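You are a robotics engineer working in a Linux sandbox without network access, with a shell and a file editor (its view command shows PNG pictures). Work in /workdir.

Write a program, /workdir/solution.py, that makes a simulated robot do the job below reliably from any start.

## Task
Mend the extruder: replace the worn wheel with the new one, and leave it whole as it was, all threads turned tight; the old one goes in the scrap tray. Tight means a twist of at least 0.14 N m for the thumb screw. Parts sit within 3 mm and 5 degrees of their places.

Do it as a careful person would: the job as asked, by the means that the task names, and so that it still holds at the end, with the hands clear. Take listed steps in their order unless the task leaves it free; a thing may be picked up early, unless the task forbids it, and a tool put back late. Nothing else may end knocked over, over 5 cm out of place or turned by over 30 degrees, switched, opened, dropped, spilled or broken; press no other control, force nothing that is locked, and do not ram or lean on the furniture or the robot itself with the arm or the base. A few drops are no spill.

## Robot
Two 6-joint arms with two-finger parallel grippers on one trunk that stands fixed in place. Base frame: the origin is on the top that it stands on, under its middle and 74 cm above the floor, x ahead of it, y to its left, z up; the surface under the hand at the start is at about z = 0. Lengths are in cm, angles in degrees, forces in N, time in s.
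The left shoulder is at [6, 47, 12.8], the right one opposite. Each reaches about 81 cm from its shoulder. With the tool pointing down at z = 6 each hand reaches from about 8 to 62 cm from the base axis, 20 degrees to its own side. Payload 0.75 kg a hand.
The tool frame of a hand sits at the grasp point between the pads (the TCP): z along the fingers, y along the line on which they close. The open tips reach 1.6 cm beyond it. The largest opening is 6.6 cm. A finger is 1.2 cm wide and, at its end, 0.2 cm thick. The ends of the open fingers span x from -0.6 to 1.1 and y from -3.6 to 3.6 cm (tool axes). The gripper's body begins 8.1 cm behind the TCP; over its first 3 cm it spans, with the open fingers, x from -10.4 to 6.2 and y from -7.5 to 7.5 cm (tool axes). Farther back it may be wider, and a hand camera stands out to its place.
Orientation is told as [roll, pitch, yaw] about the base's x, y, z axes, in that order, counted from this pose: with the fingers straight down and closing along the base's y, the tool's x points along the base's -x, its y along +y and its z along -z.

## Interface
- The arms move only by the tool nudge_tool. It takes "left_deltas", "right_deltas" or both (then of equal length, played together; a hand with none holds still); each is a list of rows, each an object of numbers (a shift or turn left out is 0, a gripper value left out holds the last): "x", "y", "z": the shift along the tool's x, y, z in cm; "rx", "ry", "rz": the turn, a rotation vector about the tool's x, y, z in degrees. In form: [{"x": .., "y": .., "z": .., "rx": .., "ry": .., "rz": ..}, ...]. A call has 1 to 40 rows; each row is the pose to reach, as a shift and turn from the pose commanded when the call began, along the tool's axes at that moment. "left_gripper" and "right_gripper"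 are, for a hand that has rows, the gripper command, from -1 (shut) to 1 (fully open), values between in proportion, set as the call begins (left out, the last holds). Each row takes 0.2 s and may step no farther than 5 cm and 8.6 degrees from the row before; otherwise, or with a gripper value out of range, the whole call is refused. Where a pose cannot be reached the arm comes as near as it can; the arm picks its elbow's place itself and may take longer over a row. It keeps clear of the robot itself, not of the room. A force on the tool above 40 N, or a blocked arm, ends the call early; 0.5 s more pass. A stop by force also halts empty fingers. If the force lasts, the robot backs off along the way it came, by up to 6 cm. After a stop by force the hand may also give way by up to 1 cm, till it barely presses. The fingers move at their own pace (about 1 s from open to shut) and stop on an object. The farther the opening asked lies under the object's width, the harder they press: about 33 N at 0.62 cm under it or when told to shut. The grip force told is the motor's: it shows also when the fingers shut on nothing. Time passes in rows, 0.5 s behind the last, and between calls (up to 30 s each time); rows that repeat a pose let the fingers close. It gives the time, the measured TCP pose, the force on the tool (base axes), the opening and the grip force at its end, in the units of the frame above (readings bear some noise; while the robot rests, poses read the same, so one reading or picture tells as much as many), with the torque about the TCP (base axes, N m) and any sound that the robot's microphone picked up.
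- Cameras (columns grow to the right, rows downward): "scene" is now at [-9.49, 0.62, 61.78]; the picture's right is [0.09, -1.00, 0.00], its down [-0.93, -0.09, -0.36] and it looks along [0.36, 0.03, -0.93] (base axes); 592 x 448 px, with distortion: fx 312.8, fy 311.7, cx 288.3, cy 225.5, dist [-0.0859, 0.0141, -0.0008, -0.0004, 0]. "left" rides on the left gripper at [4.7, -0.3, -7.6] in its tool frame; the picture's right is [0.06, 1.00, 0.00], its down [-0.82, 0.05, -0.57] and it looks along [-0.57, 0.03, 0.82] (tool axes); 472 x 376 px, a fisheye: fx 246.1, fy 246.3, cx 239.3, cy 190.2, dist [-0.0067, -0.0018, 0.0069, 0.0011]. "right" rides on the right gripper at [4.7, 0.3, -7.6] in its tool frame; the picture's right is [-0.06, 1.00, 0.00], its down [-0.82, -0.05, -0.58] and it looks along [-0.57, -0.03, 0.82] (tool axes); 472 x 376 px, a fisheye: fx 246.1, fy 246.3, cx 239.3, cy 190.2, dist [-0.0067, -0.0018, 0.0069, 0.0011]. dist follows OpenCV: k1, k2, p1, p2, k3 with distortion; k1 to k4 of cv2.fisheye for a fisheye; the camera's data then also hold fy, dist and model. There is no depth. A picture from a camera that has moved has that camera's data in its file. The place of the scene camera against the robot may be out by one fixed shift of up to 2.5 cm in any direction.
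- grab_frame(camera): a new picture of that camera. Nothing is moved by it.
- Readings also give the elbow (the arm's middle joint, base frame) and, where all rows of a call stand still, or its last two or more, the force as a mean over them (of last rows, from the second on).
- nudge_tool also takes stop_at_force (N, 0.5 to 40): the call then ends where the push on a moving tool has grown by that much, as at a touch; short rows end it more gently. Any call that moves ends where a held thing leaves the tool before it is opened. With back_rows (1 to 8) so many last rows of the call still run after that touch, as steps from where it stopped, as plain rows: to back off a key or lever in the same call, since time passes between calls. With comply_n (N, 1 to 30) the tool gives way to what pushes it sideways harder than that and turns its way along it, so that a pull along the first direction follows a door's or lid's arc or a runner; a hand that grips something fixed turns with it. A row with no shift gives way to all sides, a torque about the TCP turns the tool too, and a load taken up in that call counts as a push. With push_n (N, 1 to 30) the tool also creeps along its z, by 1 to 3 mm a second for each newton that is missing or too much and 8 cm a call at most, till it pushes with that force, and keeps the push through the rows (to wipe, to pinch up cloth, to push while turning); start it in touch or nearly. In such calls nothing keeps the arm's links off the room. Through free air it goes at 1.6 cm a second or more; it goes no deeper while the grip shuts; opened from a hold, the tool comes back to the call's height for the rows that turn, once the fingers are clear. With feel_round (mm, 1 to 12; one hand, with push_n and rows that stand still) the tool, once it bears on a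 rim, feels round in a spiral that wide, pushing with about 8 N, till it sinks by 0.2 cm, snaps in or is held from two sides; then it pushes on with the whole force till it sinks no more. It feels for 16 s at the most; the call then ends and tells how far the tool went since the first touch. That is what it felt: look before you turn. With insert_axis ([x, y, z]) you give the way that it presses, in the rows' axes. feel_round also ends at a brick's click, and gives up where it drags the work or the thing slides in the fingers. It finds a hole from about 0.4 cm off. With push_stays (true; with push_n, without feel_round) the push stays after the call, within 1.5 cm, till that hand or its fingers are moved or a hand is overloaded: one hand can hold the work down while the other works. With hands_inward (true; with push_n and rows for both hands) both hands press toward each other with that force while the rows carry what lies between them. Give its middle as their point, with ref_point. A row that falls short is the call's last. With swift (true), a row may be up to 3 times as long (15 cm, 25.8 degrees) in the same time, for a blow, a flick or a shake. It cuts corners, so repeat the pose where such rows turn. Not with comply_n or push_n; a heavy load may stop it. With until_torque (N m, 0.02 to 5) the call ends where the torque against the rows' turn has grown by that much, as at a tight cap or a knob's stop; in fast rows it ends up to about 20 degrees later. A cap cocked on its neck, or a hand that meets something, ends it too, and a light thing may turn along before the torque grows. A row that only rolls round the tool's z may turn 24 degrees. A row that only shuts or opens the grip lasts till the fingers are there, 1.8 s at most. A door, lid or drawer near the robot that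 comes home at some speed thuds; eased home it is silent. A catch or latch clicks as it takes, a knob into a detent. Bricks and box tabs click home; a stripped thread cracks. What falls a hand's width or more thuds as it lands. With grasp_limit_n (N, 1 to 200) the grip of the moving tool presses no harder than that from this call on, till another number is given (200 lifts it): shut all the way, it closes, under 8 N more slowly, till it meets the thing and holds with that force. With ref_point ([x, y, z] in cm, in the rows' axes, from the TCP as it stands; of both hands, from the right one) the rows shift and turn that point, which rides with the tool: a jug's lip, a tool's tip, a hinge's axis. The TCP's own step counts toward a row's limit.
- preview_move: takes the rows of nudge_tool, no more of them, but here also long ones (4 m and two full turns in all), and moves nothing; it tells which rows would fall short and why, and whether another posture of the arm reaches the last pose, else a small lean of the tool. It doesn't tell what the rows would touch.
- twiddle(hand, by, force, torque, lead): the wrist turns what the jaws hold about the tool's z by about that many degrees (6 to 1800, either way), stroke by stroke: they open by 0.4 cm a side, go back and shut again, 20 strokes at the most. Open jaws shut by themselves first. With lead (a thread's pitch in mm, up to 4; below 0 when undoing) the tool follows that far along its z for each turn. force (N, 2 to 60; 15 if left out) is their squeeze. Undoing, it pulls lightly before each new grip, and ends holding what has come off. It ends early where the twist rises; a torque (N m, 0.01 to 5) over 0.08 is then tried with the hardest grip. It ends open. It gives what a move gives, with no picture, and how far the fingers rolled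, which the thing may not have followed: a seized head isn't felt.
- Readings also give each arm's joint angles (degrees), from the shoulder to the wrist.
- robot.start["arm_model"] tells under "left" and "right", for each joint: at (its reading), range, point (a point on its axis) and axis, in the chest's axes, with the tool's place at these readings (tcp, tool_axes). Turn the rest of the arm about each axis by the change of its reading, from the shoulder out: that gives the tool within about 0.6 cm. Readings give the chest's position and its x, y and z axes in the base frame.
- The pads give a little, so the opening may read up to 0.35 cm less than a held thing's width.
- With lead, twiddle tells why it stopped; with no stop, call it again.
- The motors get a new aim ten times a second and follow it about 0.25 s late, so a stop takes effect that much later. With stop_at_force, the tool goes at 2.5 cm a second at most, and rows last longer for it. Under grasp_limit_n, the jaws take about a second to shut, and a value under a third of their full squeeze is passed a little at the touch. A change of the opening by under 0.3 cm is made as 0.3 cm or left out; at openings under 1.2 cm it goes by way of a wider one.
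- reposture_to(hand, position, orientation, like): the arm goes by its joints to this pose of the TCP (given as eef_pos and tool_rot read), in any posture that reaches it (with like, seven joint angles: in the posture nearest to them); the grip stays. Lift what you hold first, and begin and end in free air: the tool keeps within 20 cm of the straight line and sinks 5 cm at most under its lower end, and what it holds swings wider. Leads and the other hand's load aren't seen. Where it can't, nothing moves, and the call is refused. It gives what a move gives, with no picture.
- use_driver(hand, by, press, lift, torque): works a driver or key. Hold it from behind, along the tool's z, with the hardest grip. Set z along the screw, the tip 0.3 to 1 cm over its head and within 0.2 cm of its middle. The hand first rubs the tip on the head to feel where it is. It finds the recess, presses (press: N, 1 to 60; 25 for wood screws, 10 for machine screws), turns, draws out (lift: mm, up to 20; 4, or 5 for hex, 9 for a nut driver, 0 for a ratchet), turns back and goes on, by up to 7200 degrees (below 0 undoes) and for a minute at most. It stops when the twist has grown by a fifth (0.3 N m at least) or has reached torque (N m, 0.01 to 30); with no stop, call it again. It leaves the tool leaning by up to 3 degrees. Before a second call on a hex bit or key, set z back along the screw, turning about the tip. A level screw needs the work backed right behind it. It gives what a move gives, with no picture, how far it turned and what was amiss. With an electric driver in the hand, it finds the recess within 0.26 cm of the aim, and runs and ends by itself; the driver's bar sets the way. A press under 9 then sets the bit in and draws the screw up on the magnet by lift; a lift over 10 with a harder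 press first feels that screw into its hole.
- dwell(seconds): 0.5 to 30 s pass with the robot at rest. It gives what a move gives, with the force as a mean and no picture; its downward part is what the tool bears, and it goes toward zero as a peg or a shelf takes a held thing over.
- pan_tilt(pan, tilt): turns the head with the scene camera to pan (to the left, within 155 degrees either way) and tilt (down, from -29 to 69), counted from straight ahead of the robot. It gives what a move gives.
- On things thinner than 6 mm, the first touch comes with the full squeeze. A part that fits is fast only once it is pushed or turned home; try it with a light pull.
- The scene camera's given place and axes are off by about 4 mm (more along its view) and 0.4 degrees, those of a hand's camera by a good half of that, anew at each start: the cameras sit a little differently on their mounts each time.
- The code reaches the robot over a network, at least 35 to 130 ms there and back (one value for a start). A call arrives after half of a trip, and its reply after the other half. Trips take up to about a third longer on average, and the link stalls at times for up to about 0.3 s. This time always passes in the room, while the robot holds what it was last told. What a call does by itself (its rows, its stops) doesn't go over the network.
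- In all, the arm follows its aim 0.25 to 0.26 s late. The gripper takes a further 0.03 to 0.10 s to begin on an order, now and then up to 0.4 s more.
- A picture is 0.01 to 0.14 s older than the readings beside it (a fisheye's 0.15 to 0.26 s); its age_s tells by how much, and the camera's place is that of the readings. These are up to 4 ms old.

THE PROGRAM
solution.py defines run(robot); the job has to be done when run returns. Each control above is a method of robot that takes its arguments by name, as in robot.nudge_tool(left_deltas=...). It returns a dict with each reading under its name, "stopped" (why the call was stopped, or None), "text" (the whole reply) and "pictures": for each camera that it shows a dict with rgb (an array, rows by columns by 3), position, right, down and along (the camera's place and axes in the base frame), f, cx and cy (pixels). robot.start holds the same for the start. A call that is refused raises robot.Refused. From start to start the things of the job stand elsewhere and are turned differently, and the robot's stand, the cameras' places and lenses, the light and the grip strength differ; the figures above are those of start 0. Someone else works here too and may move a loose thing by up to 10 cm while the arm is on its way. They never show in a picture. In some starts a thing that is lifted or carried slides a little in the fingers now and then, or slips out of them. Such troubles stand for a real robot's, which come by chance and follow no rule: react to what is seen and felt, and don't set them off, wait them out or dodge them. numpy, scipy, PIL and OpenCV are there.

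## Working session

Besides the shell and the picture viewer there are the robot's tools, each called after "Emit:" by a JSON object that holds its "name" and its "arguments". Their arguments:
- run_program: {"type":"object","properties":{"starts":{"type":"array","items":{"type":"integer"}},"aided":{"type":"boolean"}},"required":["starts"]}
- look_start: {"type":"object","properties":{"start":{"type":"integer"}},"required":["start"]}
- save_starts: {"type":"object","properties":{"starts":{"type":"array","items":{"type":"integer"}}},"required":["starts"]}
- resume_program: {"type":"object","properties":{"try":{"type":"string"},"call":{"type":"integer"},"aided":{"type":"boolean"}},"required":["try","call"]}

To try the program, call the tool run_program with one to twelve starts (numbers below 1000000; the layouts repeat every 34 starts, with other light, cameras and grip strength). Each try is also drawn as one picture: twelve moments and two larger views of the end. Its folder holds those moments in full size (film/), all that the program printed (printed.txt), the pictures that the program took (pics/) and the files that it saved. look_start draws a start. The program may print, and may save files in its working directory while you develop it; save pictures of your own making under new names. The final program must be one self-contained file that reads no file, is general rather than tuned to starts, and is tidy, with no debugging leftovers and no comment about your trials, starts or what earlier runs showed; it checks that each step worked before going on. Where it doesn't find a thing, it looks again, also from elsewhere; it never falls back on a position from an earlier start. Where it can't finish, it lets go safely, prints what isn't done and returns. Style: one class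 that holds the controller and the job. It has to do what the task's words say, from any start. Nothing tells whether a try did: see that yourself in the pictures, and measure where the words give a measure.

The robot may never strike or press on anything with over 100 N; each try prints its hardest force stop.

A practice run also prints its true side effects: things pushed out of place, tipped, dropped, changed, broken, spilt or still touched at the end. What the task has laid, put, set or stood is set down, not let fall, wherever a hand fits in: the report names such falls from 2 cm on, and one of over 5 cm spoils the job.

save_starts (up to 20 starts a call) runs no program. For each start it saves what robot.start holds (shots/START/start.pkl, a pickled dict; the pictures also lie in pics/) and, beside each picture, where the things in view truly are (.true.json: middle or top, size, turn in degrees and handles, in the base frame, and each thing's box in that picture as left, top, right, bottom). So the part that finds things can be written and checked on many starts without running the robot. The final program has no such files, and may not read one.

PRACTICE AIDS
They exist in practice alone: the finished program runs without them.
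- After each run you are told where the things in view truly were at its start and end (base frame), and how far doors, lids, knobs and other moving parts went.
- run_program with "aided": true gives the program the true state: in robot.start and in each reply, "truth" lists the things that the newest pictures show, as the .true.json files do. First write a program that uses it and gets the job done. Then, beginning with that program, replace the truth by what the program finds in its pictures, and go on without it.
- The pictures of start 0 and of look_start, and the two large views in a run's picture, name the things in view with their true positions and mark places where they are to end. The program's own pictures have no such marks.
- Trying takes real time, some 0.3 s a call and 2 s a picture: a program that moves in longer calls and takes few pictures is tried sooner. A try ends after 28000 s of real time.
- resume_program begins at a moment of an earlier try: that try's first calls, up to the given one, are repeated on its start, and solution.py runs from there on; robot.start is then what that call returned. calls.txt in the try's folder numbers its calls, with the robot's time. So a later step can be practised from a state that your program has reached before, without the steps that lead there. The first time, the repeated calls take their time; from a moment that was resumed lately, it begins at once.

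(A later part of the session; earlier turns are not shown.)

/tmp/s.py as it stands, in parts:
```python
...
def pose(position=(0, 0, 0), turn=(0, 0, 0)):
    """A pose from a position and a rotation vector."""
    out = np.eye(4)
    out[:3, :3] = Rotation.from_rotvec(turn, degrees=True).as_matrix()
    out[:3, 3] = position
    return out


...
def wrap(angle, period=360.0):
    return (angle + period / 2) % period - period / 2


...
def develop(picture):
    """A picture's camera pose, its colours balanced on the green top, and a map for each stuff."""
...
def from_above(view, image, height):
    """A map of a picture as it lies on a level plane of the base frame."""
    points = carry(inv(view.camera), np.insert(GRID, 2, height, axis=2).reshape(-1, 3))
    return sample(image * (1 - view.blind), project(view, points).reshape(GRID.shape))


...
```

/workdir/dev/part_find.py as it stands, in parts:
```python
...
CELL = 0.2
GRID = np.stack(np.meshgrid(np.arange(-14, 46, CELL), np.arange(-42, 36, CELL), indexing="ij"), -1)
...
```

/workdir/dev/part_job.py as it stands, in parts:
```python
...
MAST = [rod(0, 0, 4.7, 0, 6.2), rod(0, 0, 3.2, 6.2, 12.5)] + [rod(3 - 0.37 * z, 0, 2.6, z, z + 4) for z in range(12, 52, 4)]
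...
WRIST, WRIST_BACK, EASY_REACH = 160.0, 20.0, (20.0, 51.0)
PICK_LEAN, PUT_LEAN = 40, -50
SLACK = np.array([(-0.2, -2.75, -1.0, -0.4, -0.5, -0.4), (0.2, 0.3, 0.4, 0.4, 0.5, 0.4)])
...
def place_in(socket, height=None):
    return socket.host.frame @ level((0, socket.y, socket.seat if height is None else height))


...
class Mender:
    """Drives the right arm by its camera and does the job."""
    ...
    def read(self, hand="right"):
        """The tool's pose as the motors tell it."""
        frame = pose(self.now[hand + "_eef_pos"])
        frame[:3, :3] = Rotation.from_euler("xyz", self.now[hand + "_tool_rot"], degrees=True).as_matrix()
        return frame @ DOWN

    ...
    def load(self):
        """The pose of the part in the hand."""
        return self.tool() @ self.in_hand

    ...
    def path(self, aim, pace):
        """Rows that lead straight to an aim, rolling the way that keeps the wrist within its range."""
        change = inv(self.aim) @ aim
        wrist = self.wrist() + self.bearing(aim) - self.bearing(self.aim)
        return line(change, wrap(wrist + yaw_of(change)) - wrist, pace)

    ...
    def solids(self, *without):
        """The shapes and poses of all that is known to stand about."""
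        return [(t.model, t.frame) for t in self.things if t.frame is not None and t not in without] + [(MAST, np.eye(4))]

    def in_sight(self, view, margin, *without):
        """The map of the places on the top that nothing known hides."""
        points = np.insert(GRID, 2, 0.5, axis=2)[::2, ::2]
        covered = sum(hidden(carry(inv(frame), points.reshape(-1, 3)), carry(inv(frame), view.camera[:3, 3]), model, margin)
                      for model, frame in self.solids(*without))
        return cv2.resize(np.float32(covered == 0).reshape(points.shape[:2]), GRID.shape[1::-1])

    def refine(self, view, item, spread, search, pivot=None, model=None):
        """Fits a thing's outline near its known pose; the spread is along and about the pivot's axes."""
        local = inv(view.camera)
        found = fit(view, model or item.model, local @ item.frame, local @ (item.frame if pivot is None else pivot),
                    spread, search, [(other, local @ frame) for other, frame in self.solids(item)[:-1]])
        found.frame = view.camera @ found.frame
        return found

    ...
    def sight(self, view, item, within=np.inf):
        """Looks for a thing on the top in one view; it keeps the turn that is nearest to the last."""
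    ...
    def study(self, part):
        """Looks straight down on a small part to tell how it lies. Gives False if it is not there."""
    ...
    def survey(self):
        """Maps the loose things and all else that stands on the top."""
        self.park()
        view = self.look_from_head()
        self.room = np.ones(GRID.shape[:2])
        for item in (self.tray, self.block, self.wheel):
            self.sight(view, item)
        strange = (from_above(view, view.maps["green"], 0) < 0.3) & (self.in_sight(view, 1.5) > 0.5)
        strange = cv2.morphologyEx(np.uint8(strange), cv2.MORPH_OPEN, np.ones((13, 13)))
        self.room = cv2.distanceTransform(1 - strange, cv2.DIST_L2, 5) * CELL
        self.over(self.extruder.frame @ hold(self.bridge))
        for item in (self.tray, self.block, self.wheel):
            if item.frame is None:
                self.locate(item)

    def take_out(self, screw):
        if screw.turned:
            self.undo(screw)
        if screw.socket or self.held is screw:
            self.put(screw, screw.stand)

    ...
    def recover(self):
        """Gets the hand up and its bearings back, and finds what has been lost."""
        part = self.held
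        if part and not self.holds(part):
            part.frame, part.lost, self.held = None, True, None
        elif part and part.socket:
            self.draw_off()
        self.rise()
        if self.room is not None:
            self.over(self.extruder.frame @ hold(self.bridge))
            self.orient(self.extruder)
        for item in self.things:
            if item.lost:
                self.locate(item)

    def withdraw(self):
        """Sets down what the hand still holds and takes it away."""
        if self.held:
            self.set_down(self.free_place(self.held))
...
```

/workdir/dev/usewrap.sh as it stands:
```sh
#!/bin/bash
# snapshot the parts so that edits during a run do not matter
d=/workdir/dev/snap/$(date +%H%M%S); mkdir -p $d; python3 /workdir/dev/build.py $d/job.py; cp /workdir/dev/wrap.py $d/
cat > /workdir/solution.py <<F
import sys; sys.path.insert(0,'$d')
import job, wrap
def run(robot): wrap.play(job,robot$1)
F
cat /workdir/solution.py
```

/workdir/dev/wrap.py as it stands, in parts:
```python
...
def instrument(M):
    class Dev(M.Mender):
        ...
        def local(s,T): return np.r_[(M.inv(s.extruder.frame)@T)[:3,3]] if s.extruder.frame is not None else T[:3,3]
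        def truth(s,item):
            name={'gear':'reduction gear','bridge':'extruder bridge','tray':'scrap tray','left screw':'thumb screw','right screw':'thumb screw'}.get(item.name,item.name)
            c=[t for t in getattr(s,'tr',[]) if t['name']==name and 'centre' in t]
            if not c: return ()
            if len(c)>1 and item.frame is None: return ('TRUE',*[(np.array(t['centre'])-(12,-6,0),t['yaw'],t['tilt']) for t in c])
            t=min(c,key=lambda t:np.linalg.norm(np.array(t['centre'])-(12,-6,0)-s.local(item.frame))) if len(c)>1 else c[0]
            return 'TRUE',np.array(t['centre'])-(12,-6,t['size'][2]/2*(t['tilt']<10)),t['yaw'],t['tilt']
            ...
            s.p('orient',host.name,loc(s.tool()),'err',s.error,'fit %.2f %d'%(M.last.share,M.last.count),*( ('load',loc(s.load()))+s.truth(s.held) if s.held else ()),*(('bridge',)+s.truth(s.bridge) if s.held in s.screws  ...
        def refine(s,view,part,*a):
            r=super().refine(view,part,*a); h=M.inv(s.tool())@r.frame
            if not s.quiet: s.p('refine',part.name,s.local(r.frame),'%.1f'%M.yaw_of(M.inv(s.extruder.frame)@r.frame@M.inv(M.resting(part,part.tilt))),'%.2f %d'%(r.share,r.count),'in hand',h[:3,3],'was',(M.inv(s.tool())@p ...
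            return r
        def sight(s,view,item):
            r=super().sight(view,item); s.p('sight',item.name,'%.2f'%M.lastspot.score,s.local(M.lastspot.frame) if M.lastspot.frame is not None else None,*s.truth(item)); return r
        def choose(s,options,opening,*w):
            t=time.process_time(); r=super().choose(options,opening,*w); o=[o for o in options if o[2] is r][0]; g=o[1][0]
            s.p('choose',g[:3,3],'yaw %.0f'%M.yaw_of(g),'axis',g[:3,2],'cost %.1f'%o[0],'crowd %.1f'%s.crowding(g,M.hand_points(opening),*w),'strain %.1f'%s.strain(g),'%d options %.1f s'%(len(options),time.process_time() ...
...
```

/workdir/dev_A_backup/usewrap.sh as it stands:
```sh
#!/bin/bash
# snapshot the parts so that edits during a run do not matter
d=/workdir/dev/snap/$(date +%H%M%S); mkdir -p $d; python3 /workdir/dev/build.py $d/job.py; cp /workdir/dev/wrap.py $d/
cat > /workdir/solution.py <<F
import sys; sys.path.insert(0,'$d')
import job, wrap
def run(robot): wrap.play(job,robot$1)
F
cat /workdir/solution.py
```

```bash
cd /workdir && cat dev/part_vision.py dev/part_find.py
```

```text
"""Mends the extruder: the worn wheel goes to the scrap tray and the new one onto the shaft.

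Lengths are in cm and angles in degrees. Poses are 4 x 4 matrices. The joint readings are some
degrees off the truth, so the hand's pose is taken from the extruder's outline in its camera.
"""
import heapq
from types import SimpleNamespace

import cv2
import numpy as np
from scipy.optimize import lsq_linear
from scipy.spatial.transform import Rotation

# ---------------------------------------------------------------- poses

UP = np.array([0.0, 0.0, 1.0])
DOWN = np.diag([-1.0, 1.0, -1.0, 1.0])


def pose(position=(0, 0, 0), turn=(0, 0, 0)):
    """A pose from a position and a rotation vector."""
    out = np.eye(4)
    out[:3, :3] = Rotation.from_rotvec(turn, degrees=True).as_matrix()
    out[:3, 3] = position
    return out


def level(position, yaw=0.0):
    return pose(position, (0, 0, yaw))


def inv(frame):
    return np.linalg.inv(frame)


def carry(frame, points):
    return np.asarray(points, float) @ frame[:3, :3].T + frame[:3, 3]


def turn_of(frame):
    return Rotation.from_matrix(frame[:3, :3]).as_rotvec(degrees=True)


def yaw_of(frame):
    return np.degrees(np.arctan2(-frame[0, 1], frame[1, 1]))


def tilt_of(frame):
    return np.degrees(np.arccos(np.clip(frame[2, 2], -1, 1)))


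def wrap(angle, period=360.0):
    return (angle + period / 2) % period - period / 2


def gap(goal, frame):
    """Shift and turn, in the base's axes, that take a frame to the goal."""
    return np.r_[goal[:3, 3] - frame[:3, 3], turn_of(goal @ inv(frame))]


def moved(frame, change):
    """The frame shifted and turned about its own origin, in the base's axes."""
    out = pose(turn=change[3:]) @ frame
    out[:3, 3] = frame[:3, 3] + change[:3]
    return out


def raised(frame, height):
    return pose((0, 0, height)) @ frame


def line(change, roll, pace):
    """Poses that lead evenly to a change of pose, rolling about z by the given angle."""
    lean = turn_of(change @ level(0, -roll))
    n = int(max(np.linalg.norm(change[:3, 3]) / pace, np.hypot(np.linalg.norm(lean), roll) / 8)) + 1
    return [pose(change[:3, 3] * s, lean * s) @ level(0, roll * s) for s in np.arange(1, n + 1) / n]


# ---------------------------------------------------------------- shapes

def prism(x, y, half_x, half_y, radius, foot, top, stuff=None):
    """An upright solid with rounded corners. Its outline is looked for if it has a stuff."""
    return SimpleNamespace(x=x, y=y, half_x=half_x, half_y=half_y, radius=radius,
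                           foot=foot, top=top, stuff=stuff, edges=None)


def rod(x, y, radius, foot, top, stuff=None):
    return prism(x, y, radius, radius, radius, foot, top, stuff)


def hole(x, y, radius, height):
    return rod(x, y, radius, height, height, "dark")


def finger_corners(width, reach):
    """The outline of a finger's end in the tool frame: outer back, tip, tip, inner back."""
    front, rear = np.array([0.935, width / 2, 1.57]), np.array([-0.11, width / 2, 1.57])
    return np.array([front + reach * np.array([0.148, 0.63, -1]), front,
                     rear, rear + reach * np.array([-0.371, 0.107, -1])])


def finger_model(width):
    lines = []
    for mirror in ((1, 1, 1), (1, -1, 1)):
        corners = finger_corners(width, 1.5) * mirror
        for a, b, outward in zip(corners, corners[1:], np.array([(1, 0, 1), (0, -1, 0), (0, -1, 0)]) * mirror):
            points = a + (b - a) * np.linspace(0.15, 0.85, 9)[:, None]
            lines.append((points, np.tile(b - a, (9, 1)), np.tile(outward, (9, 1))))
    return [SimpleNamespace(edges=[np.vstack(c) for c in zip(*lines)], stuff="dark", foot=0, top=0)]


def footprint(solid, step=0.2):
    """Points round a solid's ground plan, and their normals."""
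    points, normals = [], []
    inner = np.array([solid.half_x, solid.half_y]) - solid.radius
    for k, (corner, side) in enumerate(zip(((1, 1), (-1, 1), (-1, -1), (1, -1)),
                                           np.array([(0, 1), (-1, 0), (0, -1), (1, 0)]))):
        n = max(4, int(solid.radius * np.pi / 2 / step))
        angle = (k + (np.arange(n) + 0.5) / n) * np.pi / 2
        arc = np.c_[np.cos(angle), np.sin(angle)]
        length = 2 * inner[k % 2]
        n = int(length / step)
        along = (np.arange(n)[:, None] + 0.5) / max(n, 1) * length * (-side[1], side[0])
        points += [corner * inner + solid.radius * arc, corner * inner + solid.radius * side + along]
        normals += [arc, np.tile(side, (n, 1))]
    return np.vstack(points) + (solid.x, solid.y), np.vstack(normals)


def rims(solid):
    plan = footprint(solid)[0]
    return np.vstack([np.insert(plan, 2, height, axis=1) for height in (solid.foot, solid.top)])


def contour(solid, eye):
    """Points on a solid's outline as seen from the eye, with tangents and outward directions."""
    if solid.edges:
        return solid.edges
    plan, normal = (np.insert(part, 2, 0, axis=1) for part in footprint(solid))
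    facing = ((eye - plan) * normal).sum(1) > 0
    lines = []
    for height, way in ((solid.foot, -1), (solid.top, 1)):
        rim = facing != ((eye[2] - height) * way > 0)
        lines.append((plan[rim] + height * UP, np.cross(UP, normal[rim]), normal[rim] + way * UP))
    for k in np.flatnonzero(facing != np.roll(facing, 1)):
        for height in np.arange(solid.foot + 0.25, solid.top - 0.2, 0.2):
            lines.append((plan[k] + height * UP, UP, normal[k]))
    return [np.vstack(column) for column in zip(*lines)]


def plan_distance(solid, x, y):
    """How far points lie outside a solid's ground plan."""
    dx = np.abs(x - solid.x) - solid.half_x + solid.radius
    dy = np.abs(y - solid.y) - solid.half_y + solid.radius
    return np.hypot(np.maximum(dx, 0), np.maximum(dy, 0)) - solid.radius


def hidden(points, eye, solids, margin=0.05):
    """Which points have one of the solids between them and the eye."""
    out = np.zeros(len(points), bool)
    ray = eye - points
    rise = np.where(np.abs(ray[:, 2]) < 1e-6, 1e-6, ray[:, 2])
    for solid in solids:
        if solid.top > solid.foot:
            a, b = (solid.foot - points[:, 2]) / rise, (solid.top - points[:, 2]) / rise
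            near, far = np.maximum(np.minimum(a, b), 0.006), np.minimum(np.maximum(a, b), 1)
            t = near[:, None] + (far - near)[:, None] * np.linspace(0, 1, 9)
            distance = plan_distance(solid, points[:, :1] + ray[:, :1] * t, points[:, 1:2] + ray[:, 1:2] * t)
            out |= (far > near) & (distance.min(1) < margin)
    return out


# ---------------------------------------------------------------- pictures

def ramp(value, low, high):
    return np.clip((value - low) / (high - low), 0, 1)


def develop(picture):
    """A picture's camera pose, its colours balanced on the green top, and a map for each stuff."""
    camera = pose(picture["position"])
    axes = np.c_[picture["right"], picture["down"], picture["along"]]
    camera[:3, :3] = Rotation.from_matrix(axes).as_matrix()
    rgb = np.asarray(picture["rgb"], np.float32)
    r, g, b = cv2.split(cv2.blur(rgb, (5, 5)))
    green = (g > 1.04 * np.maximum(r, b)) & (g < 1.6 * np.minimum(r, b)) & (g > 60)
    if green.sum() > 500:
        rgb = rgb * np.float32([118, 140, 113] / np.array([np.median(c[green]) for c in (r, g, b)]))
    r, g, b = cv2.split(cv2.GaussianBlur(rgb, (0, 0), 0.6) + 6)
    u, v, light = np.log(r / g), np.log(b / g), np.maximum(np.maximum(r, g), b)
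    lit = ramp(light, 35, 50)
    maps = dict(
        green=ramp(-u, 0.05, 0.11) * ramp(-v, 0.06, 0.13) * ramp(v, -0.5, -0.4) * lit,
        yellow=ramp(-v, 0.45, 0.7) * ramp(-u, -0.45, -0.32) * ramp(u, -0.1, 0.0) * lit,
        wood=ramp(u, -0.03, 0.08) * ramp(-u, -0.55, -0.42) * ramp(v, -0.8, -0.55) * ramp(-v, 0.05, 0.15) * lit,
        pine=ramp(u, -0.05, 0.02) * ramp(-u, -0.45, -0.35) * ramp(v, -0.7, -0.55) * ramp(-v, 0.04, 0.12) * lit,
        purple=ramp(v, 0.12, 0.35) * ramp(u, -0.02, 0.1) * ramp(v - u, -0.05, 0.05) * ramp(light, 28, 42),
        red=ramp(u, 0.45, 0.8) * ramp(u - v, 0.3, 0.5) * ramp(v, -0.6, -0.4) * lit,
        brass=ramp(-v, 0.35, 0.6) * ramp(-u - v, -0.1, 0.1) * ramp(light, 25, 40),
        white=ramp(-np.hypot(u, v), -0.22, -0.1) * ramp(light, 110, 160),
        dull=ramp(u, -0.1, -0.03) * ramp(-u, -0.8, -0.6) * ramp(-light, -190, -150),
        steel=ramp(u + v / 2, -0.19, -0.11) * ramp(v - u, -0.33, -0.23) * ramp(-v, -0.25, -0.15),
        dark=-np.log(r + g + b) / 0.7)
    return SimpleNamespace(lens=picture, camera=camera, rgb=rgb, blind=np.zeros(rgb.shape[:2], np.float32),
                           maps={name: np.float32(image) for name, image in maps.items()})


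def project(view, points):
    """Pixels of points that are given in the camera's frame."""
    lens, k = view.lens, view.lens["dist"]
    x, y, z = np.atleast_2d(points).T
    if lens["model"] == "fisheye":
        r = np.hypot(x, y) + 1e-9
        a = np.arctan2(r, z)
        scale = a * (1 + k[0] * a**2 + k[1] * a**4 + k[2] * a**6 + k[3] * a**8) / r
        x, y = x * scale, y * scale
    else:
        x, y = x / np.maximum(z, 1e-3), y / np.maximum(z, 1e-3)
        s = np.minimum(x * x + y * y, 2.5)
        scale = 1 + k[0] * s + k[1] * s**2 + k[4] * s**3
        x, y = (x * scale + 2 * k[2] * x * y + k[3] * (s + 2 * x * x),
                y * scale + 2 * k[3] * x * y + k[2] * (s + 2 * y * y))
    return np.c_[lens["f"] * x + lens["cx"], lens["fy"] * y + lens["cy"]]


def sample(image, pixels, outside=0):
    pixels = np.asarray(pixels, np.float32)
    return cv2.remap(image, pixels[..., 0], pixels[..., 1], cv2.INTER_LINEAR, borderValue=outside)


def mask_fingers(view, mount, width):
    """Marks the part of a hand camera's picture that the fingers fill."""
    height, breadth = view.blind.shape
    for mirror in ((1, 1, 1), (1, -1, 1)):
        corners = finger_corners(width - 0.1, 5.5) * mirror
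        outline = project(view, carry(inv(mount), corners))
        border = 0 if outline[0, 0] < outline[1, 0] else breadth
        polygon = np.vstack([(border, outline[0, 1] - 4), outline, (outline[3, 0], height), (border, height)])
        cv2.fillPoly(view.blind, [np.int32(polygon.round())], 1)
    view.blind = cv2.dilate(view.blind, np.ones((5, 5)))


def silhouette(view, model, frame, others=()):
    """The visible outline of a model at a pose in the camera's frame."""
    eye = inv(frame)[:3, 3]
    rows = []
    for solid in model:
        if solid.stuff:
            points, tangent, outward = contour(solid, eye)
            keep = ~hidden(points, eye, [other for other in model if other is not solid])
            for other, place in others:
                change = inv(place) @ frame
                keep &= ~hidden(carry(change, points), carry(change, eye), other, 0.12)
            rows.append((points[keep], tangent[keep], outward[keep], np.full(keep.sum(), solid.stuff)))
    points, tangent, outward, stuffs = (np.concatenate(column) for column in zip(*rows))
    pixel = project(view, carry(frame, points))
    along = project(view, carry(frame, points + 0.01 * tangent)) - pixel
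    away = project(view, carry(frame, points + 0.01 * outward)) - pixel
    normal = np.c_[along[:, 1], -along[:, 0]] / (np.linalg.norm(along, axis=1)[:, None] + 1e-9)
    normal *= np.sign((away * normal).sum(1))[:, None]
    keep = (pixel > 4).all(1) & (pixel < np.array(view.blind.shape[::-1]) - 5).all(1)
    keep[keep] = view.blind[tuple(pixel[keep].astype(int).T[::-1])] == 0
    return points[keep], pixel[keep], normal[keep], stuffs[keep]


def find_edges(view, pixel, normal, stuffs, reach):
    """How far along each normal the stuff ends, and whether that edge is clear."""
    steps = np.arange(-reach - 3.5, reach + 3.6, 0.5)
    across = pixel[:, None] + normal[:, None] * steps[:, None]
    inside = np.zeros(across.shape[:2], np.float32)
    for name in set(stuffs):
        inside[stuffs == name] = sample(view.maps[name], across[stuffs == name])
    drop = cv2.filter2D(inside, -1, np.float32([[1] * 5 + [0] * 3 + [-1] * 5]) / 5)
    slope = np.linalg.norm(np.gradient(sample(view.rgb, across), axis=1), axis=2)
    score = drop * (1 + 0.3 * np.minimum(slope / 15, 1)) * (1 - 0.3 * (steps / (reach + 1)) ** 2)
    score[(np.abs(steps) > reach) | (sample(view.blind, across) > 0)] = -1
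    best = score.argmax(1)
    offset, fine = steps[best], np.arange(-3, 3.1, 0.5)
    for _ in range(2):
        colour = sample(view.rgb, pixel[:, None] + normal[:, None] * (offset[:, None] + fine)[..., None])
        contrast = colour[:, :3].mean(1) - colour[:, -3:].mean(1)
        weight = np.maximum(-np.einsum("nkc,nc->nk", np.diff(colour, axis=1), contrast), 0) ** 2
        offset = offset + (weight * (fine[1:] - 0.25)).sum(1) / (weight.sum(1) + 1e-9)
    clear = (drop[np.arange(len(best)), best] > 0.45) & (score.max(1) > 0)
    return offset, clear & (np.linalg.norm(contrast, axis=1) > 14)


def best_shift(view, pixel, normal, stuffs, reach):
    """The shift in the picture that lays an outline best on its stuffs."""
    grid = np.mgrid[-reach:reach + 1:2, -reach:reach + 1:2].reshape(2, -1).T
    total = np.zeros(len(grid))
    for name in set(stuffs):
        image = cv2.GaussianBlur(view.maps[name], (0, 0), 1.5)
        at, out = grid[:, None] + pixel[stuffs == name], 3 * normal[stuffs == name]
        total += (np.clip(sample(image, at - out) - sample(image, at + out), -1, 1)
                  * (1 - sample(view.blind, at + out, 1))).sum(1)
    return grid[total.argmax()]


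def fit(view, model, frame, pivot, spread, search=0, others=()):
    """Lays a model's outline on the picture, moving it about the pivot within a prior spread.

    All poses are in the camera's frame. Gives the pose and the share and number of points that fit.
    """
    spread = np.maximum(spread, 1e-5)

    def place(x):
        return pivot @ pose(x[:3], x[3:]) @ inv(pivot) @ frame

    x = np.zeros(6)
    for reach in ([search] if search > 8 else []) + [8, 5, 3, 2, 2][0 if search else 1:]:
        points, pixel, normal, stuffs = silhouette(view, model, place(x), others)
        if len(points) < 8:
            return SimpleNamespace(frame=frame, share=0.0, count=0)
        if reach > 8:
            offset, clear = normal @ best_shift(view, pixel, normal, stuffs, reach), True
        else:
            offset, clear = find_edges(view, pixel, normal, stuffs, reach)
        slopes = 1e3 * np.stack([((project(view, carry(place(x + 1e-3 * e), points)) - pixel) * normal).sum(1)
                                 for e in np.eye(6)], 1)
        step = np.zeros(6)
        for scale in (1.0, 0.6, 0.35, 0.25):
            miss = (offset - slopes @ step) / max(scale * reach, 0.5)
            weight = clear / (1 + miss**2) ** 2 / np.clip(reach / 2, 1, 4) ** 2
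            step = np.linalg.solve(slopes.T @ (slopes * weight[:, None]) + np.diag(spread**-2),
                                   slopes.T @ (weight * offset) - x / spread**2)
        x = x + step
    close = clear & (np.abs(offset - slopes @ step) < 1)
    return SimpleNamespace(frame=place(x), share=close.mean(), count=int(close.sum()))
from part_vision import *

CELL = 0.2
GRID = np.stack(np.meshgrid(np.arange(-14, 46, CELL), np.arange(-42, 36, CELL), indexing="ij"), -1)


def from_above(view, image, height):
    """A map of a picture as it lies on a level plane of the base frame."""
    points = carry(inv(view.camera), np.insert(GRID, 2, height, axis=2).reshape(-1, 3))
    return sample(image * (1 - view.blind), project(view, points).reshape(GRID.shape))


def band_mean(plan, solid, yaw, inner, outer):
    """For each place, the mean of a plan over a band round a solid that stands there."""
    n = int((np.hypot(solid.half_x, solid.half_y) + outer) / CELL) + 1
    x, y = np.mgrid[-n:n + 1, -n:n + 1] * CELL
    c, s = np.cos(np.radians(yaw)), np.sin(np.radians(yaw))
    distance = plan_distance(solid, c * x + s * y, c * y - s * x)
    kernel = np.float32((distance > inner) & (distance <= outer))
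    return cv2.filter2D(plan, -1, kernel / kernel.sum(), borderType=cv2.BORDER_REPLICATE)


def spot(view, faces, allowed=1.0, floor="green"):
    """Where on the green top, or on another floor, some solids' stuffs show best: their pose and a score from 0 to 1."""
    plans = [from_above(view, view.maps[s.stuff], max(s.top - 0.6, s.foot)) for s in faces]
    bare = from_above(view, view.maps[floor], 0)
    best = SimpleNamespace(frame=None, score=0.0)
    for yaw in [0] if faces[0].radius == faces[0].half_y else range(-90, 90, 5):
        score = allowed * np.maximum(band_mean(bare, faces[0], yaw, 0.6, 2.0), 0) ** 0.5
        for solid, plan in zip(faces, plans):
            rim = 0.5 + 0.06 * solid.half_y
            contrast = band_mean(plan, solid, yaw, -9, 0) - 2.5 * band_mean(plan, solid, yaw, rim, rim + 0.7)
            score = score * np.maximum(contrast, 0) ** (1 / len(faces))
        if score.max() > best.score:
            best = SimpleNamespace(frame=level((*GRID.reshape(-1, 2)[score.argmax()], 0), yaw), score=score.max())
    return best


def match(view, model, frame):
    """How like its stuff a model's filled outline is near a pose, from 0 to 1, and that pose put right."""
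    local = inv(view.camera) @ frame
    stencil = np.zeros_like(view.blind)
    for solid in model:
        outline = cv2.convexHull(np.int32(16 * project(view, carry(local, rims(solid)))))
        if solid.top > solid.foot:
            cv2.fillConvexPoly(stencil, outline, 1, shift=4)
        elif inv(local)[2, 3] > solid.top >= model[0].top and (solid.stuff == "dark" or tilt_of(frame) > 30):
            cv2.fillConvexPoly(stencil, outline, 0, shift=4)
    x, y, breadth, height = cv2.boundingRect(cv2.dilate(np.uint8(stencil), np.ones((13, 13))))
    image = np.pad(view.maps[model[0].stuff] * (1 - view.blind), 40)[y:y + height + 80, x:x + breadth + 80]
    stencil = np.minimum(1.4 * cv2.GaussianBlur(stencil, (0, 0), 1.2), 1)[y:y + height, x:x + breadth]
    misses = cv2.matchTemplate(image, stencil, cv2.TM_SQDIFF) / (stencil**2).sum()
    least, _, at, _ = cv2.minMaxLoc(misses)
    pixels = project(view, carry(inv(view.camera), carry(frame, model[0].top * UP) + 0.1 * np.eye(3, 3, -1)))
    shift = 0.1 * np.linalg.solve((pixels[1:] - pixels[0]).T, np.array(at) - 40)
    return 1 - least, pose((*shift, 0)) @ frame
```

```bash
cd /workdir && python3 - <<'E'
import re
p='dev/wrap.py'; t=open(p).read()
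t=t.replace("def refine(s,view,part,*a):\n            r=super().refine(view,part,*a);","def refine(s,view,part,*a,**k):\n            r=super().refine(view,part,*a,**k);")
t=t.replace("def sight(s,view,item):\n            r=super().sight(view,item);","def sight(s,view,item,*a):\n            r=super().sight(view,item,*a);")
t=t.replace("        def choose(s,options,opening,*w):","""        def study(s,part):
            r=super().study(part); s.p('study',part.name,r,part.tilt,s.local(part.frame),*s.truth(part)); return r
        def locate(s,item):
            s.p('locate',item.name); super().locate(item); s.p('located',item.name,item.tilt,None if item.frame is None else s.local(item.frame),'socket' if item.socket else '')
        def in_tray(s):
            r=super().in_tray(); s.p('in tray',r,'%.2f'%M.lastspot.score); return r
        def choose(s,options,opening,*w):""")
open(p,'w').write(t)
p='dev/part_job.py'; t=open(p).read()
t=t.replace("PICK_LEAN, PUT_LEAN = 40, -50","PICK_LEAN = 40")
open(p,'w').write(t)
E
grep -n "PUT_LEAN" dev/*.py | grep -v safe_; dev/usewrap.sh; cat /tmp/scan.py | head -30; ls runs | tail -12
```

```text
import sys; sys.path.insert(0,'/workdir/dev/snap/162209')
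import job, wrap
def run(robot): wrap.play(job,robot)
import re,glob,sys,numpy as np
np.set_printoptions(precision=2,suppress=True,linewidth=200)
for f in sorted(glob.glob('runs/%s_start*/detail.txt'%sys.argv[1])):
    stage='';seen=set();row=[]
    for l in open(f):
        if '=====' in l: stage=l.split('=====')[1].strip()
        m=re.search(r'orient (\w+).*?load \[(.*?)\] TRUE \[(.*?)\] (\S+) (\S+)',l)
        if m and stage not in seen:
            a,b=(np.array(x.split(),float) for x in m.group(2,3))
            if m.group(1)=='screw': b=b-(6,-18,0)
            seen.add(stage); d=b-a
            if float(m.group(5))>=10: d[2]-={'s':1.3,'w':.8,'g':.8,'b':.4}[stage.split()[-1][0]]
            row.append('%s %.1f %.1f %.1f/%s'%(''.join(w[0] for w in stage.split() if w!='the'),*d,m.group(5)))
    print(f.split('/')[1],' | '.join(row))
033_start4
033_start5
033_start8
033_start9
034_start10
034_start16
034_start26
034_start27
034_start3
034_start33
034_start6
034_start9
```

Emit:
{"name": "run_program", "arguments": {"starts": [6,9,26,27,33,29,30,31], "aided": true}}

```text
start 6: the program ran to its end; ended at 391 s after 218 calls; force stops 0; side effects: none; picture: runs/035_start6/film.png
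truly, at the start (base frame, cm): new wheel middle [20.8, -8.6, 0.8], turned -151.0 degrees; reduction gear middle [12.0, -6.0, 7.8], turned -90.0 degrees; extruder bridge middle [12.0, -6.0, 9.1], turned -90.0 degrees; thumb screw middle [12.0, -1.4, 9.6], turned -90.0 degrees; thumb screw middle [12.0, -10.6, 9.6], turned -90.0 degrees; scrap top [12.0, 14.0, 0.4], turned -90.0 degrees; leaflet middle [42.1, -32.0, 13.3], turned 90.0 degrees; leaflet middle [35.8, 25.7, 13.3], turned -98.0 degrees; screw block middle [18.0, -24.0, 0.9], turned -90.0 degrees; scrap tray middle [12.0, 14.0, 1.3], turned -90.0 degrees; belt pulley middle [60.0, 9.0, 0.8], turned 90.0 degrees
truly, at the end (base frame, cm): new wheel middle [20.8, -8.6, 0.8], turned -151.0 degrees; reduction gear middle [12.0, -6.0, 7.8], turned -90.0 degrees; extruder bridge middle [12.0, -6.0, 9.1], turned -90.0 degrees; thumb screw middle [12.0, -1.4, 9.6], turned -90.0 degrees; thumb screw middle [12.0, -10.6, 9.6], turned -90.0 degrees; scrap top [12.0, 14.0, 0.4], turned -90.0 degrees; leaflet middle [42.1, -32.0, 13.3], turned 90.0 degrees; screw block middle [18.0, -24.0, 0.9], turned -90.0 degrees; leaflet middle [35.8, 25.7, 13.3], turned -98.0 degrees
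look over the top: the tray is not to be seen
look over the top: the tray is not to be seen
look over the top: the tray is not to be seen
look over the top: the tray is not to be seen
look over the top: the tray is not to be seen
Not done: look over the top, take out the right screw, take out the left screw, take off the bridge, take off the gear, put the worn wheel in the tray, fit the new wheel, fit the gear, fit the bridge, fit the right screw, fit the left screw, tighten the right screw, tighten the left screw

start 9: the program ran to its end; ended at 360 s after 216 calls; force stops 0; side effects: none; picture: runs/035_start9/film.png
truly, at the start (base frame, cm): new wheel middle [-0.2, -11.3, 0.8], turned -153.0 degrees; reduction gear middle [12.0, -6.0, 7.8], turned -90.0 degrees; extruder bridge middle [12.0, -6.0, 9.1], turned -90.0 degrees; thumb screw middle [12.0, -1.4, 9.6], turned -90.0 degrees; thumb screw middle [12.0, -10.6, 9.6], turned -90.0 degrees; scrap top [12.0, 14.0, 0.4], turned -90.0 degrees; leaflet middle [42.1, -32.0, 13.3], turned 90.0 degrees; screw block middle [18.0, -24.0, 0.9], turned -90.0 degrees; leaflet middle [31.7, 24.0, 13.3], turned -88.0 degrees; thumb nut middle [64.0, -29.5, 0.7], turned 90.0 degrees; thumb nut middle [64.0, -34.5, 0.7], turned 90.0 degrees
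truly, at the end (base frame, cm): new wheel middle [-0.2, -11.3, 0.8], turned -153.0 degrees; reduction gear middle [12.0, -6.0, 7.8], turned -90.0 degrees; extruder bridge middle [12.0, -6.0, 9.1], turned -90.0 degrees; thumb screw middle [12.0, -1.4, 9.6], turned -90.0 degrees; thumb screw middle [12.0, -10.6, 9.6], turned -90.0 degrees; scrap top [12.0, 14.0, 0.4], turned -90.0 degrees; leaflet middle [31.7, 24.0, 13.3], turned -88.0 degrees; leaflet middle [42.1, -32.0, 13.3], turned 90.0 degrees; screw block middle [18.0, -24.0, 0.9], turned -90.0 degrees
look over the top: the tray is not to be seen
look over the top: the tray is not to be seen
look over the top: the tray is not to be seen
look over the top: the tray is not to be seen
look over the top: the tray is not to be seen
Not done: look over the top, take out the right screw, take out the left screw, take off the bridge, take off the gear, put the worn wheel in the tray, fit the new wheel, fit the gear, fit the bridge, fit the right screw, fit the left screw, tighten the right screw, tighten the left screw

start 26: the program ran to its end; ended at 370 s after 218 calls; force stops 0; side effects: none; picture: runs/035_start26/film.png
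truly, at the start (base frame, cm): new wheel middle [24.3, 0.2, 0.8], turned 161.0 degrees; reduction gear middle [12.0, -6.0, 7.8], turned -90.0 degrees; extruder bridge middle [12.0, -6.0, 9.1], turned -90.0 degrees; thumb screw middle [12.0, -1.4, 9.6], turned -90.0 degrees; thumb screw middle [12.0, -10.6, 9.6], turned -90.0 degrees; scrap top [12.0, 14.0, 0.4], turned -90.0 degrees; leaflet middle [42.1, -32.0, 13.3], turned 90.0 degrees; leaflet middle [36.7, 26.3, 13.3], turned -83.0 degrees; screw block middle [18.0, -24.0, 0.9], turned -90.0 degrees; scrap tray middle [12.0, 14.0, 1.3], turned -90.0 degrees; thumb nut middle [64.0, -29.5, 0.7], turned 90.0 degrees; thick ball bearing middle [66.5, -18.5, 0.4], turned 90.0 degrees
truly, at the end (base frame, cm): new wheel middle [24.3, 0.2, 0.8], turned 161.0 degrees; reduction gear middle [12.0, -6.0, 7.8], turned -90.0 degrees; extruder bridge middle [12.0, -6.0, 9.1], turned -90.0 degrees; thumb screw middle [12.0, -1.4, 9.6], turned -90.0 degrees; thumb screw middle [12.0, -10.6, 9.6], turned -90.0 degrees; scrap top [12.0, 14.0, 0.4], turned -90.0 degrees; leaflet middle [42.1, -32.0, 13.3], turned 90.0 degrees; screw block middle [18.0, -24.0, 0.9], turned -90.0 degrees; leaflet middle [36.7, 26.3, 13.3], turned -83.0 degrees
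look over the top: the tray is not to be seen
look over the top: the tray is not to be seen
look over the top: the tray is not to be seen
look over the top: the tray is not to be seen
look over the top: the tray is not to be seen
Not done: look over the top, take out the right screw, take out the left screw, take off the bridge, take off the gear, put the worn wheel in the tray, fit the new wheel, fit the gear, fit the bridge, fit the right screw, fit the left screw, tighten the right screw, tighten the left screw

start 27: the program ran to its end; ended at 374 s after 218 calls; force stops 0; side effects: none; picture: runs/035_start27/film.png
truly, at the start (base frame, cm): new wheel middle [8.1, 5.2, 0.8], turned -44.0 degrees; reduction gear middle [12.0, -6.0, 7.8], turned -90.0 degrees; extruder bridge middle [12.0, -6.0, 9.1], turned -90.0 degrees; thumb screw middle [12.0, -1.4, 9.6], turned -90.0 degrees; thumb screw middle [12.0, -10.6, 9.6], turned -90.0 degrees; scrap top [12.0, 14.0, 0.4], turned -90.0 degrees; leaflet middle [38.6, 25.0, 13.3], turned -99.0 degrees; leaflet middle [42.1, -32.0, 13.3], turned 90.0 degrees; screw block middle [18.0, -24.0, 0.9], turned -90.0 degrees; scrap tray middle [12.0, 14.0, 1.3], turned -90.0 degrees
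truly, at the end (base frame, cm): new wheel middle [8.1, 5.2, 0.8], turned -44.0 degrees; reduction gear middle [12.0, -6.0, 7.8], turned -90.0 degrees; extruder bridge middle [12.0, -6.0, 9.1], turned -90.0 degrees; thumb screw middle [12.0, -1.4, 9.6], turned -90.0 degrees; thumb screw middle [12.0, -10.6, 9.6], turned -90.0 degrees; scrap top [12.0, 14.0, 0.4], turned -90.0 degrees; leaflet middle [42.1, -32.0, 13.3], turned 90.0 degrees; screw block middle [18.0, -24.0, 0.9], turned -90.0 degrees; leaflet middle [38.6, 25.0, 13.3], turned -99.0 degrees
look over the top: the tray is not to be seen
look over the top: the tray is not to be seen
look over the top: the tray is not to be seen
look over the top: the tray is not to be seen
look over the top: the tray is not to be seen
Not done: look over the top, take out the right screw, take out the left screw, take off the bridge, take off the gear, put the worn wheel in the tray, fit the new wheel, fit the gear, fit the bridge, fit the right screw, fit the left screw, tighten the right screw, tighten the left screw

start 33: the program ran to its end; ended at 362 s after 216 calls; force stops 0; side effects: none; picture: runs/035_start33/film.png
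truly, at the start (base frame, cm): new wheel middle [2.6, -13.5, 0.8], turned -96.0 degrees; reduction gear middle [12.0, -6.0, 7.8], turned -90.0 degrees; extruder bridge middle [12.0, -6.0, 9.1], turned -90.0 degrees; thumb screw middle [12.0, -1.4, 9.6], turned -90.0 degrees; thumb screw middle [12.0, -10.6, 9.6], turned -90.0 degrees; scrap top [12.0, 14.0, 0.4], turned -90.0 degrees; leaflet middle [42.1, -32.0, 13.3], turned 90.0 degrees; screw block middle [18.0, -24.0, 0.9], turned -90.0 degrees; leaflet middle [28.6, 11.7, 13.3], turned -91.0 degrees; thumb nut middle [64.0, -34.5, 0.7], turned 90.0 degrees; thumb nut middle [64.0, -29.5, 0.7], turned 90.0 degrees
truly, at the end (base frame, cm): new wheel middle [2.6, -13.5, 0.8], turned -96.0 degrees; reduction gear middle [12.0, -6.0, 7.8], turned -90.0 degrees; extruder bridge middle [12.0, -6.0, 9.1], turned -90.0 degrees; thumb screw middle [12.0, -1.4, 9.6], turned -90.0 degrees; thumb screw middle [12.0, -10.6, 9.6], turned -90.0 degrees; scrap top [12.0, 14.0, 0.4], turned -90.0 degrees; leaflet middle [42.1, -32.0, 13.3], turned 90.0 degrees; screw block middle [18.0, -24.0, 0.9], turned -90.0 degrees; leaflet middle [28.6, 11.7, 13.3], turned -91.0 degrees
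look over the top: the tray is not to be seen
look over the top: the tray is not to be seen
look over the top: the tray is not to be seen
look over the top: the tray is not to be seen
look over the top: the tray is not to be seen
Not done: look over the top, take out the right screw, take out the left screw, take off the bridge, take off the gear, put the worn wheel in the tray, fit the new wheel, fit the gear, fit the bridge, fit the right screw, fit the left screw, tighten the right screw, tighten the left screw

start 29: the program ran to its end; ended at 378 s after 218 calls; force stops 0; side effects: none; picture: runs/035_start29/film.png
truly, at the start (base frame, cm): new wheel middle [20.4, -6.6, 0.8], turned -167.0 degrees; reduction gear middle [12.0, -6.0, 7.8], turned -90.0 degrees; extruder bridge middle [12.0, -6.0, 9.1], turned -90.0 degrees; thumb screw middle [12.0, -1.4, 9.6], turned -90.0 degrees; thumb screw middle [12.0, -10.6, 9.6], turned -90.0 degrees; scrap top [12.0, 14.0, 0.4], turned -90.0 degrees; leaflet middle [38.1, 16.1, 13.3], turned -105.0 degrees; leaflet middle [42.1, -32.0, 13.3], turned 90.0 degrees; screw block middle [18.0, -24.0, 0.9], turned -90.0 degrees; scrap tray middle [12.0, 14.0, 1.3], turned -90.0 degrees; thumb nut middle [64.0, -29.5, 0.7], turned 90.0 degrees; thumb nut middle [64.0, -24.5, 0.7], turned 90.0 degrees; thumb nut middle [64.0, -34.5, 0.7], turned 90.0 degrees
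truly, at the end (base frame, cm): new wheel middle [20.4, -6.6, 0.8], turned -167.0 degrees; reduction gear middle [12.0, -6.0, 7.8], turned -90.0 degrees; extruder bridge middle [12.0, -6.0, 9.1], turned -90.0 degrees; thumb screw middle [12.0, -1.4, 9.6], turned -90.0 degrees; thumb screw middle [12.0, -10.6, 9.6], turned -90.0 degrees; scrap top [12.0, 14.0, 0.4], turned -90.0 degrees; leaflet middle [42.1, -32.0, 13.3], turned 90.0 degrees; screw block middle [18.0, -24.0, 0.9], turned -90.0 degrees; leaflet middle [38.1, 16.1, 13.3], turned -105.0 degrees
look over the top: the tray is not to be seen
look over the top: the tray is not to be seen
look over the top: the tray is not to be seen
look over the top: the tray is not to be seen
look over the top: the tray is not to be seen
Not done: look over the top, take out the right screw, take out the left screw, take off the bridge, take off the gear, put the worn wheel in the tray, fit the new wheel, fit the gear, fit the bridge, fit the right screw, fit the left screw, tighten the right screw, tighten the left screw

start 30: the program ran to its end; ended at 375 s after 218 calls; force stops 0; side effects: none; picture: runs/035_start30/film.png
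truly, at the start (base frame, cm): new wheel middle [9.8, 5.1, 0.8], turned 178.0 degrees; reduction gear middle [12.0, -6.0, 7.8], turned -90.0 degrees; extruder bridge middle [12.0, -6.0, 9.1], turned -90.0 degrees; thumb screw middle [12.0, -1.4, 9.6], turned -90.0 degrees; thumb screw middle [12.0, -10.6, 9.6], turned -90.0 degrees; scrap top [12.0, 14.0, 0.4], turned -90.0 degrees; leaflet middle [36.5, 16.3, 13.3], turned -90.0 degrees; leaflet middle [42.1, -32.0, 13.3], turned 90.0 degrees; screw block middle [18.0, -24.0, 0.9], turned -90.0 degrees; scrap tray middle [12.0, 14.0, 1.3], turned -90.0 degrees; thick ball bearing middle [66.5, -18.5, 0.4], turned 90.0 degrees
truly, at the end (base frame, cm): new wheel middle [9.8, 5.1, 0.8], turned 178.0 degrees; reduction gear middle [12.0, -6.0, 7.8], turned -90.0 degrees; extruder bridge middle [12.0, -6.0, 9.1], turned -90.0 degrees; thumb screw middle [12.0, -1.4, 9.6], turned -90.0 degrees; thumb screw middle [12.0, -10.6, 9.6], turned -90.0 degrees; scrap top [12.0, 14.0, 0.4], turned -90.0 degrees; leaflet middle [42.1, -32.0, 13.3], turned 90.0 degrees; screw block middle [18.0, -24.0, 0.9], turned -90.0 degrees; leaflet middle [36.5, 16.3, 13.3], turned -90.0 degrees
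look over the top: the tray is not to be seen
look over the top: the tray is not to be seen
look over the top: the tray is not to be seen
look over the top: the tray is not to be seen
look over the top: the tray is not to be seen
Not done: look over the top, take out the right screw, take out the left screw, take off the bridge, take off the gear, put the worn wheel in the tray, fit the new wheel, fit the gear, fit the bridge, fit the right screw, fit the left screw, tighten the right screw, tighten the left screw

start 31: the program ran to its end; ended at 374 s after 215 calls; force stops 0; side effects: none; picture: runs/035_start31/film.png
truly, at the start (base frame, cm): new wheel middle [-0.6, -29.0, 0.8], turned 11.0 degrees; reduction gear middle [12.0, -6.0, 7.8], turned -90.0 degrees; extruder bridge middle [12.0, -6.0, 9.1], turned -90.0 degrees; thumb screw middle [12.0, -1.4, 9.6], turned -90.0 degrees; thumb screw middle [12.0, -10.6, 9.6], turned -90.0 degrees; scrap top [15.6, 7.7, 0.4], turned -107.0 degrees; leaflet middle [42.1, -32.0, 13.3], turned 90.0 degrees; leaflet middle [34.7, 22.6, 13.3], turned -91.0 degrees; screw block middle [18.0, -24.0, 0.9], turned -90.0 degrees
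truly, at the end (base frame, cm): new wheel middle [-0.6, -29.0, 0.8], turned 11.0 degrees; reduction gear middle [12.0, -6.0, 7.8], turned -90.0 degrees; extruder bridge middle [12.0, -6.0, 9.1], turned -90.0 degrees; thumb screw middle [12.0, -1.4, 9.6], turned -90.0 degrees; thumb screw middle [12.0, -10.6, 9.6], turned -90.0 degrees; scrap top [15.6, 7.7, 0.4], turned -107.0 degrees; leaflet middle [42.1, -32.0, 13.3], turned 90.0 degrees; screw block middle [18.0, -24.0, 0.9], turned -90.0 degrees; leaflet middle [34.7, 22.6, 13.3], turned -91.0 degrees
look over the top: the tray is not to be seen
look over the top: the tray is not to be seen
look over the top: the tray is not to be seen
look over the top: the tray is not to be seen
look over the top: the tray is not to be seen
Not done: look over the top, take out the right screw, take out the left screw, take off the bridge, take off the gear, put the worn wheel in the tray, fit the new wheel, fit the gear, fit the bridge, fit the right screw, fit the left screw, tighten the right screw, tighten the left screw
```

```bash
cd /workdir && python3 - <<'E'
p='dev/part_job.py'; t=open(p).read()
old=t[t.index("        self.room = np.ones(GRID.shape[:2])"):t.index("    def take_out(self, screw):")]
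new='''        self.room = np.full(GRID.shape[:2], np.inf)
        for item in (self.tray, self.block):
            if not self.sight(view, item):
                self.locate(item)
        strange = (from_above(view, view.maps["green"], 0) < 0.3) & (self.in_sight(view, 1.5) > 0.5)
        strange = cv2.morphologyEx(np.uint8(strange), cv2.MORPH_OPEN, np.ones((13, 13)))
        self.room = cv2.distanceTransform(1 - strange, cv2.DIST_L2, 5) * CELL
        if not self.sight(view, self.wheel):
            self.locate(self.wheel)

'''
t=t.replace(old,new)
open(p,'w').write(t)
E
cat > /tmp/t_survey.py <<'E'
import sys,pickle,glob,numpy as np
sys.path.insert(0,'/workdir/dev')
import part_job as M
for f in sorted(glob.glob('/workdir/runs/035_*/log.pkl')):
    L=pickle.load(open(f,'rb'))
    sc=[l for l in L if l['name']=='grab_frame' and l['args']['camera']=='scene']
    st=pickle.load(open(f.replace('log.pkl','state_look_over_the_top.pkl'),'rb'))
    d=M.Mender.__new__(M.Mender); d.__dict__.update(st)
    l=sc[1]; view=M.develop(l['pic']); view.camera=M.pose(d.head_shift)@view.camera
    d.park=lambda:None; d.look_from_head=lambda:view; d.locate=lambda i:print('  LOCATE',i.name)
    d.survey()
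    print(f.split('/')[-2],[(t.name,None if t.frame is None else (t.frame[:2,3]-d.extruder.frame[:2,3]+(12,-6)).round(1).tolist()) for t in (d.tray,d.block,d.wheel)])
E
python3 /tmp/t_survey.py
```

```text
035_start26 [('tray', [12.3, 14.4]), ('screw block', [17.9, -24.4]), ('new wheel', [24.3, 0.4])]
035_start27 [('tray', [12.2, 14.3]), ('screw block', [18.0, -24.3]), ('new wheel', [8.0, 5.3])]
035_start29 [('tray', [12.2, 14.3]), ('screw block', [18.2, -24.3]), ('new wheel', [20.2, -6.5])]
035_start30 [('tray', [12.2, 14.3]), ('screw block', [17.6, -24.3]), ('new wheel', [9.6, 5.3])]
035_start31 [('tray', [16.0, 7.9]), ('screw block', [18.0, -24.3]), ('new wheel', [-0.8, -29.1])]
035_start33 [('tray', [12.2, 14.2]), ('screw block', [18.0, -24.2]), ('new wheel', [2.4, -13.4])]
035_start6 [('tray', [12.0, 14.3]), ('screw block', [18.2, -24.3]), ('new wheel', [20.6, -8.5])]
035_start9 [('tray', [12.2, 14.3]), ('screw block', [17.8, -24.3]), ('new wheel', [-0.6, -11.3])]
```

```bash
cd /workdir && python3 - <<'E'
p='dev/part_job.py'; t=open(p).read()
old='''        return [(t.model, t.frame) for t in self.things if t.frame is not None and t not in without] + [(MAST, np.eye(4))]
'''
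new='''        known = [item for item in self.things if item.frame is not None and item not in without]
        return [(item.model, place_in(item.socket) if item.socket else item.frame) for item in known] + [(MAST, np.eye(4))]
'''
assert old in t
print(t.count('self.solids('))
E
grep -n "self.solids(" dev/part_job.py
```

```text
3
310:                      for model, frame in self.solids(*without))
317:                    spread, search, [(other, local @ frame) for other, frame in self.solids(item)[:-1]])
415:        for model, frame in self.solids(*without):
```

```bash
cd /workdir && python3 - <<'E'
p='dev/part_job.py'; t=open(p).read()
old='''            if item.lost:
                self.locate(item)

    def withdraw'''
new='''            if item.lost:
                self.locate(item)
            elif item.socket:
                item.frame = place_in(item.socket)

    def withdraw'''
assert old in t
t=t.replace(old,new)
open(p,'w').write(t)
E
dev/usewrap.sh
```

```text
import sys; sys.path.insert(0,'/workdir/dev/snap/163919')
import job, wrap
def run(robot): wrap.play(job,robot)
```

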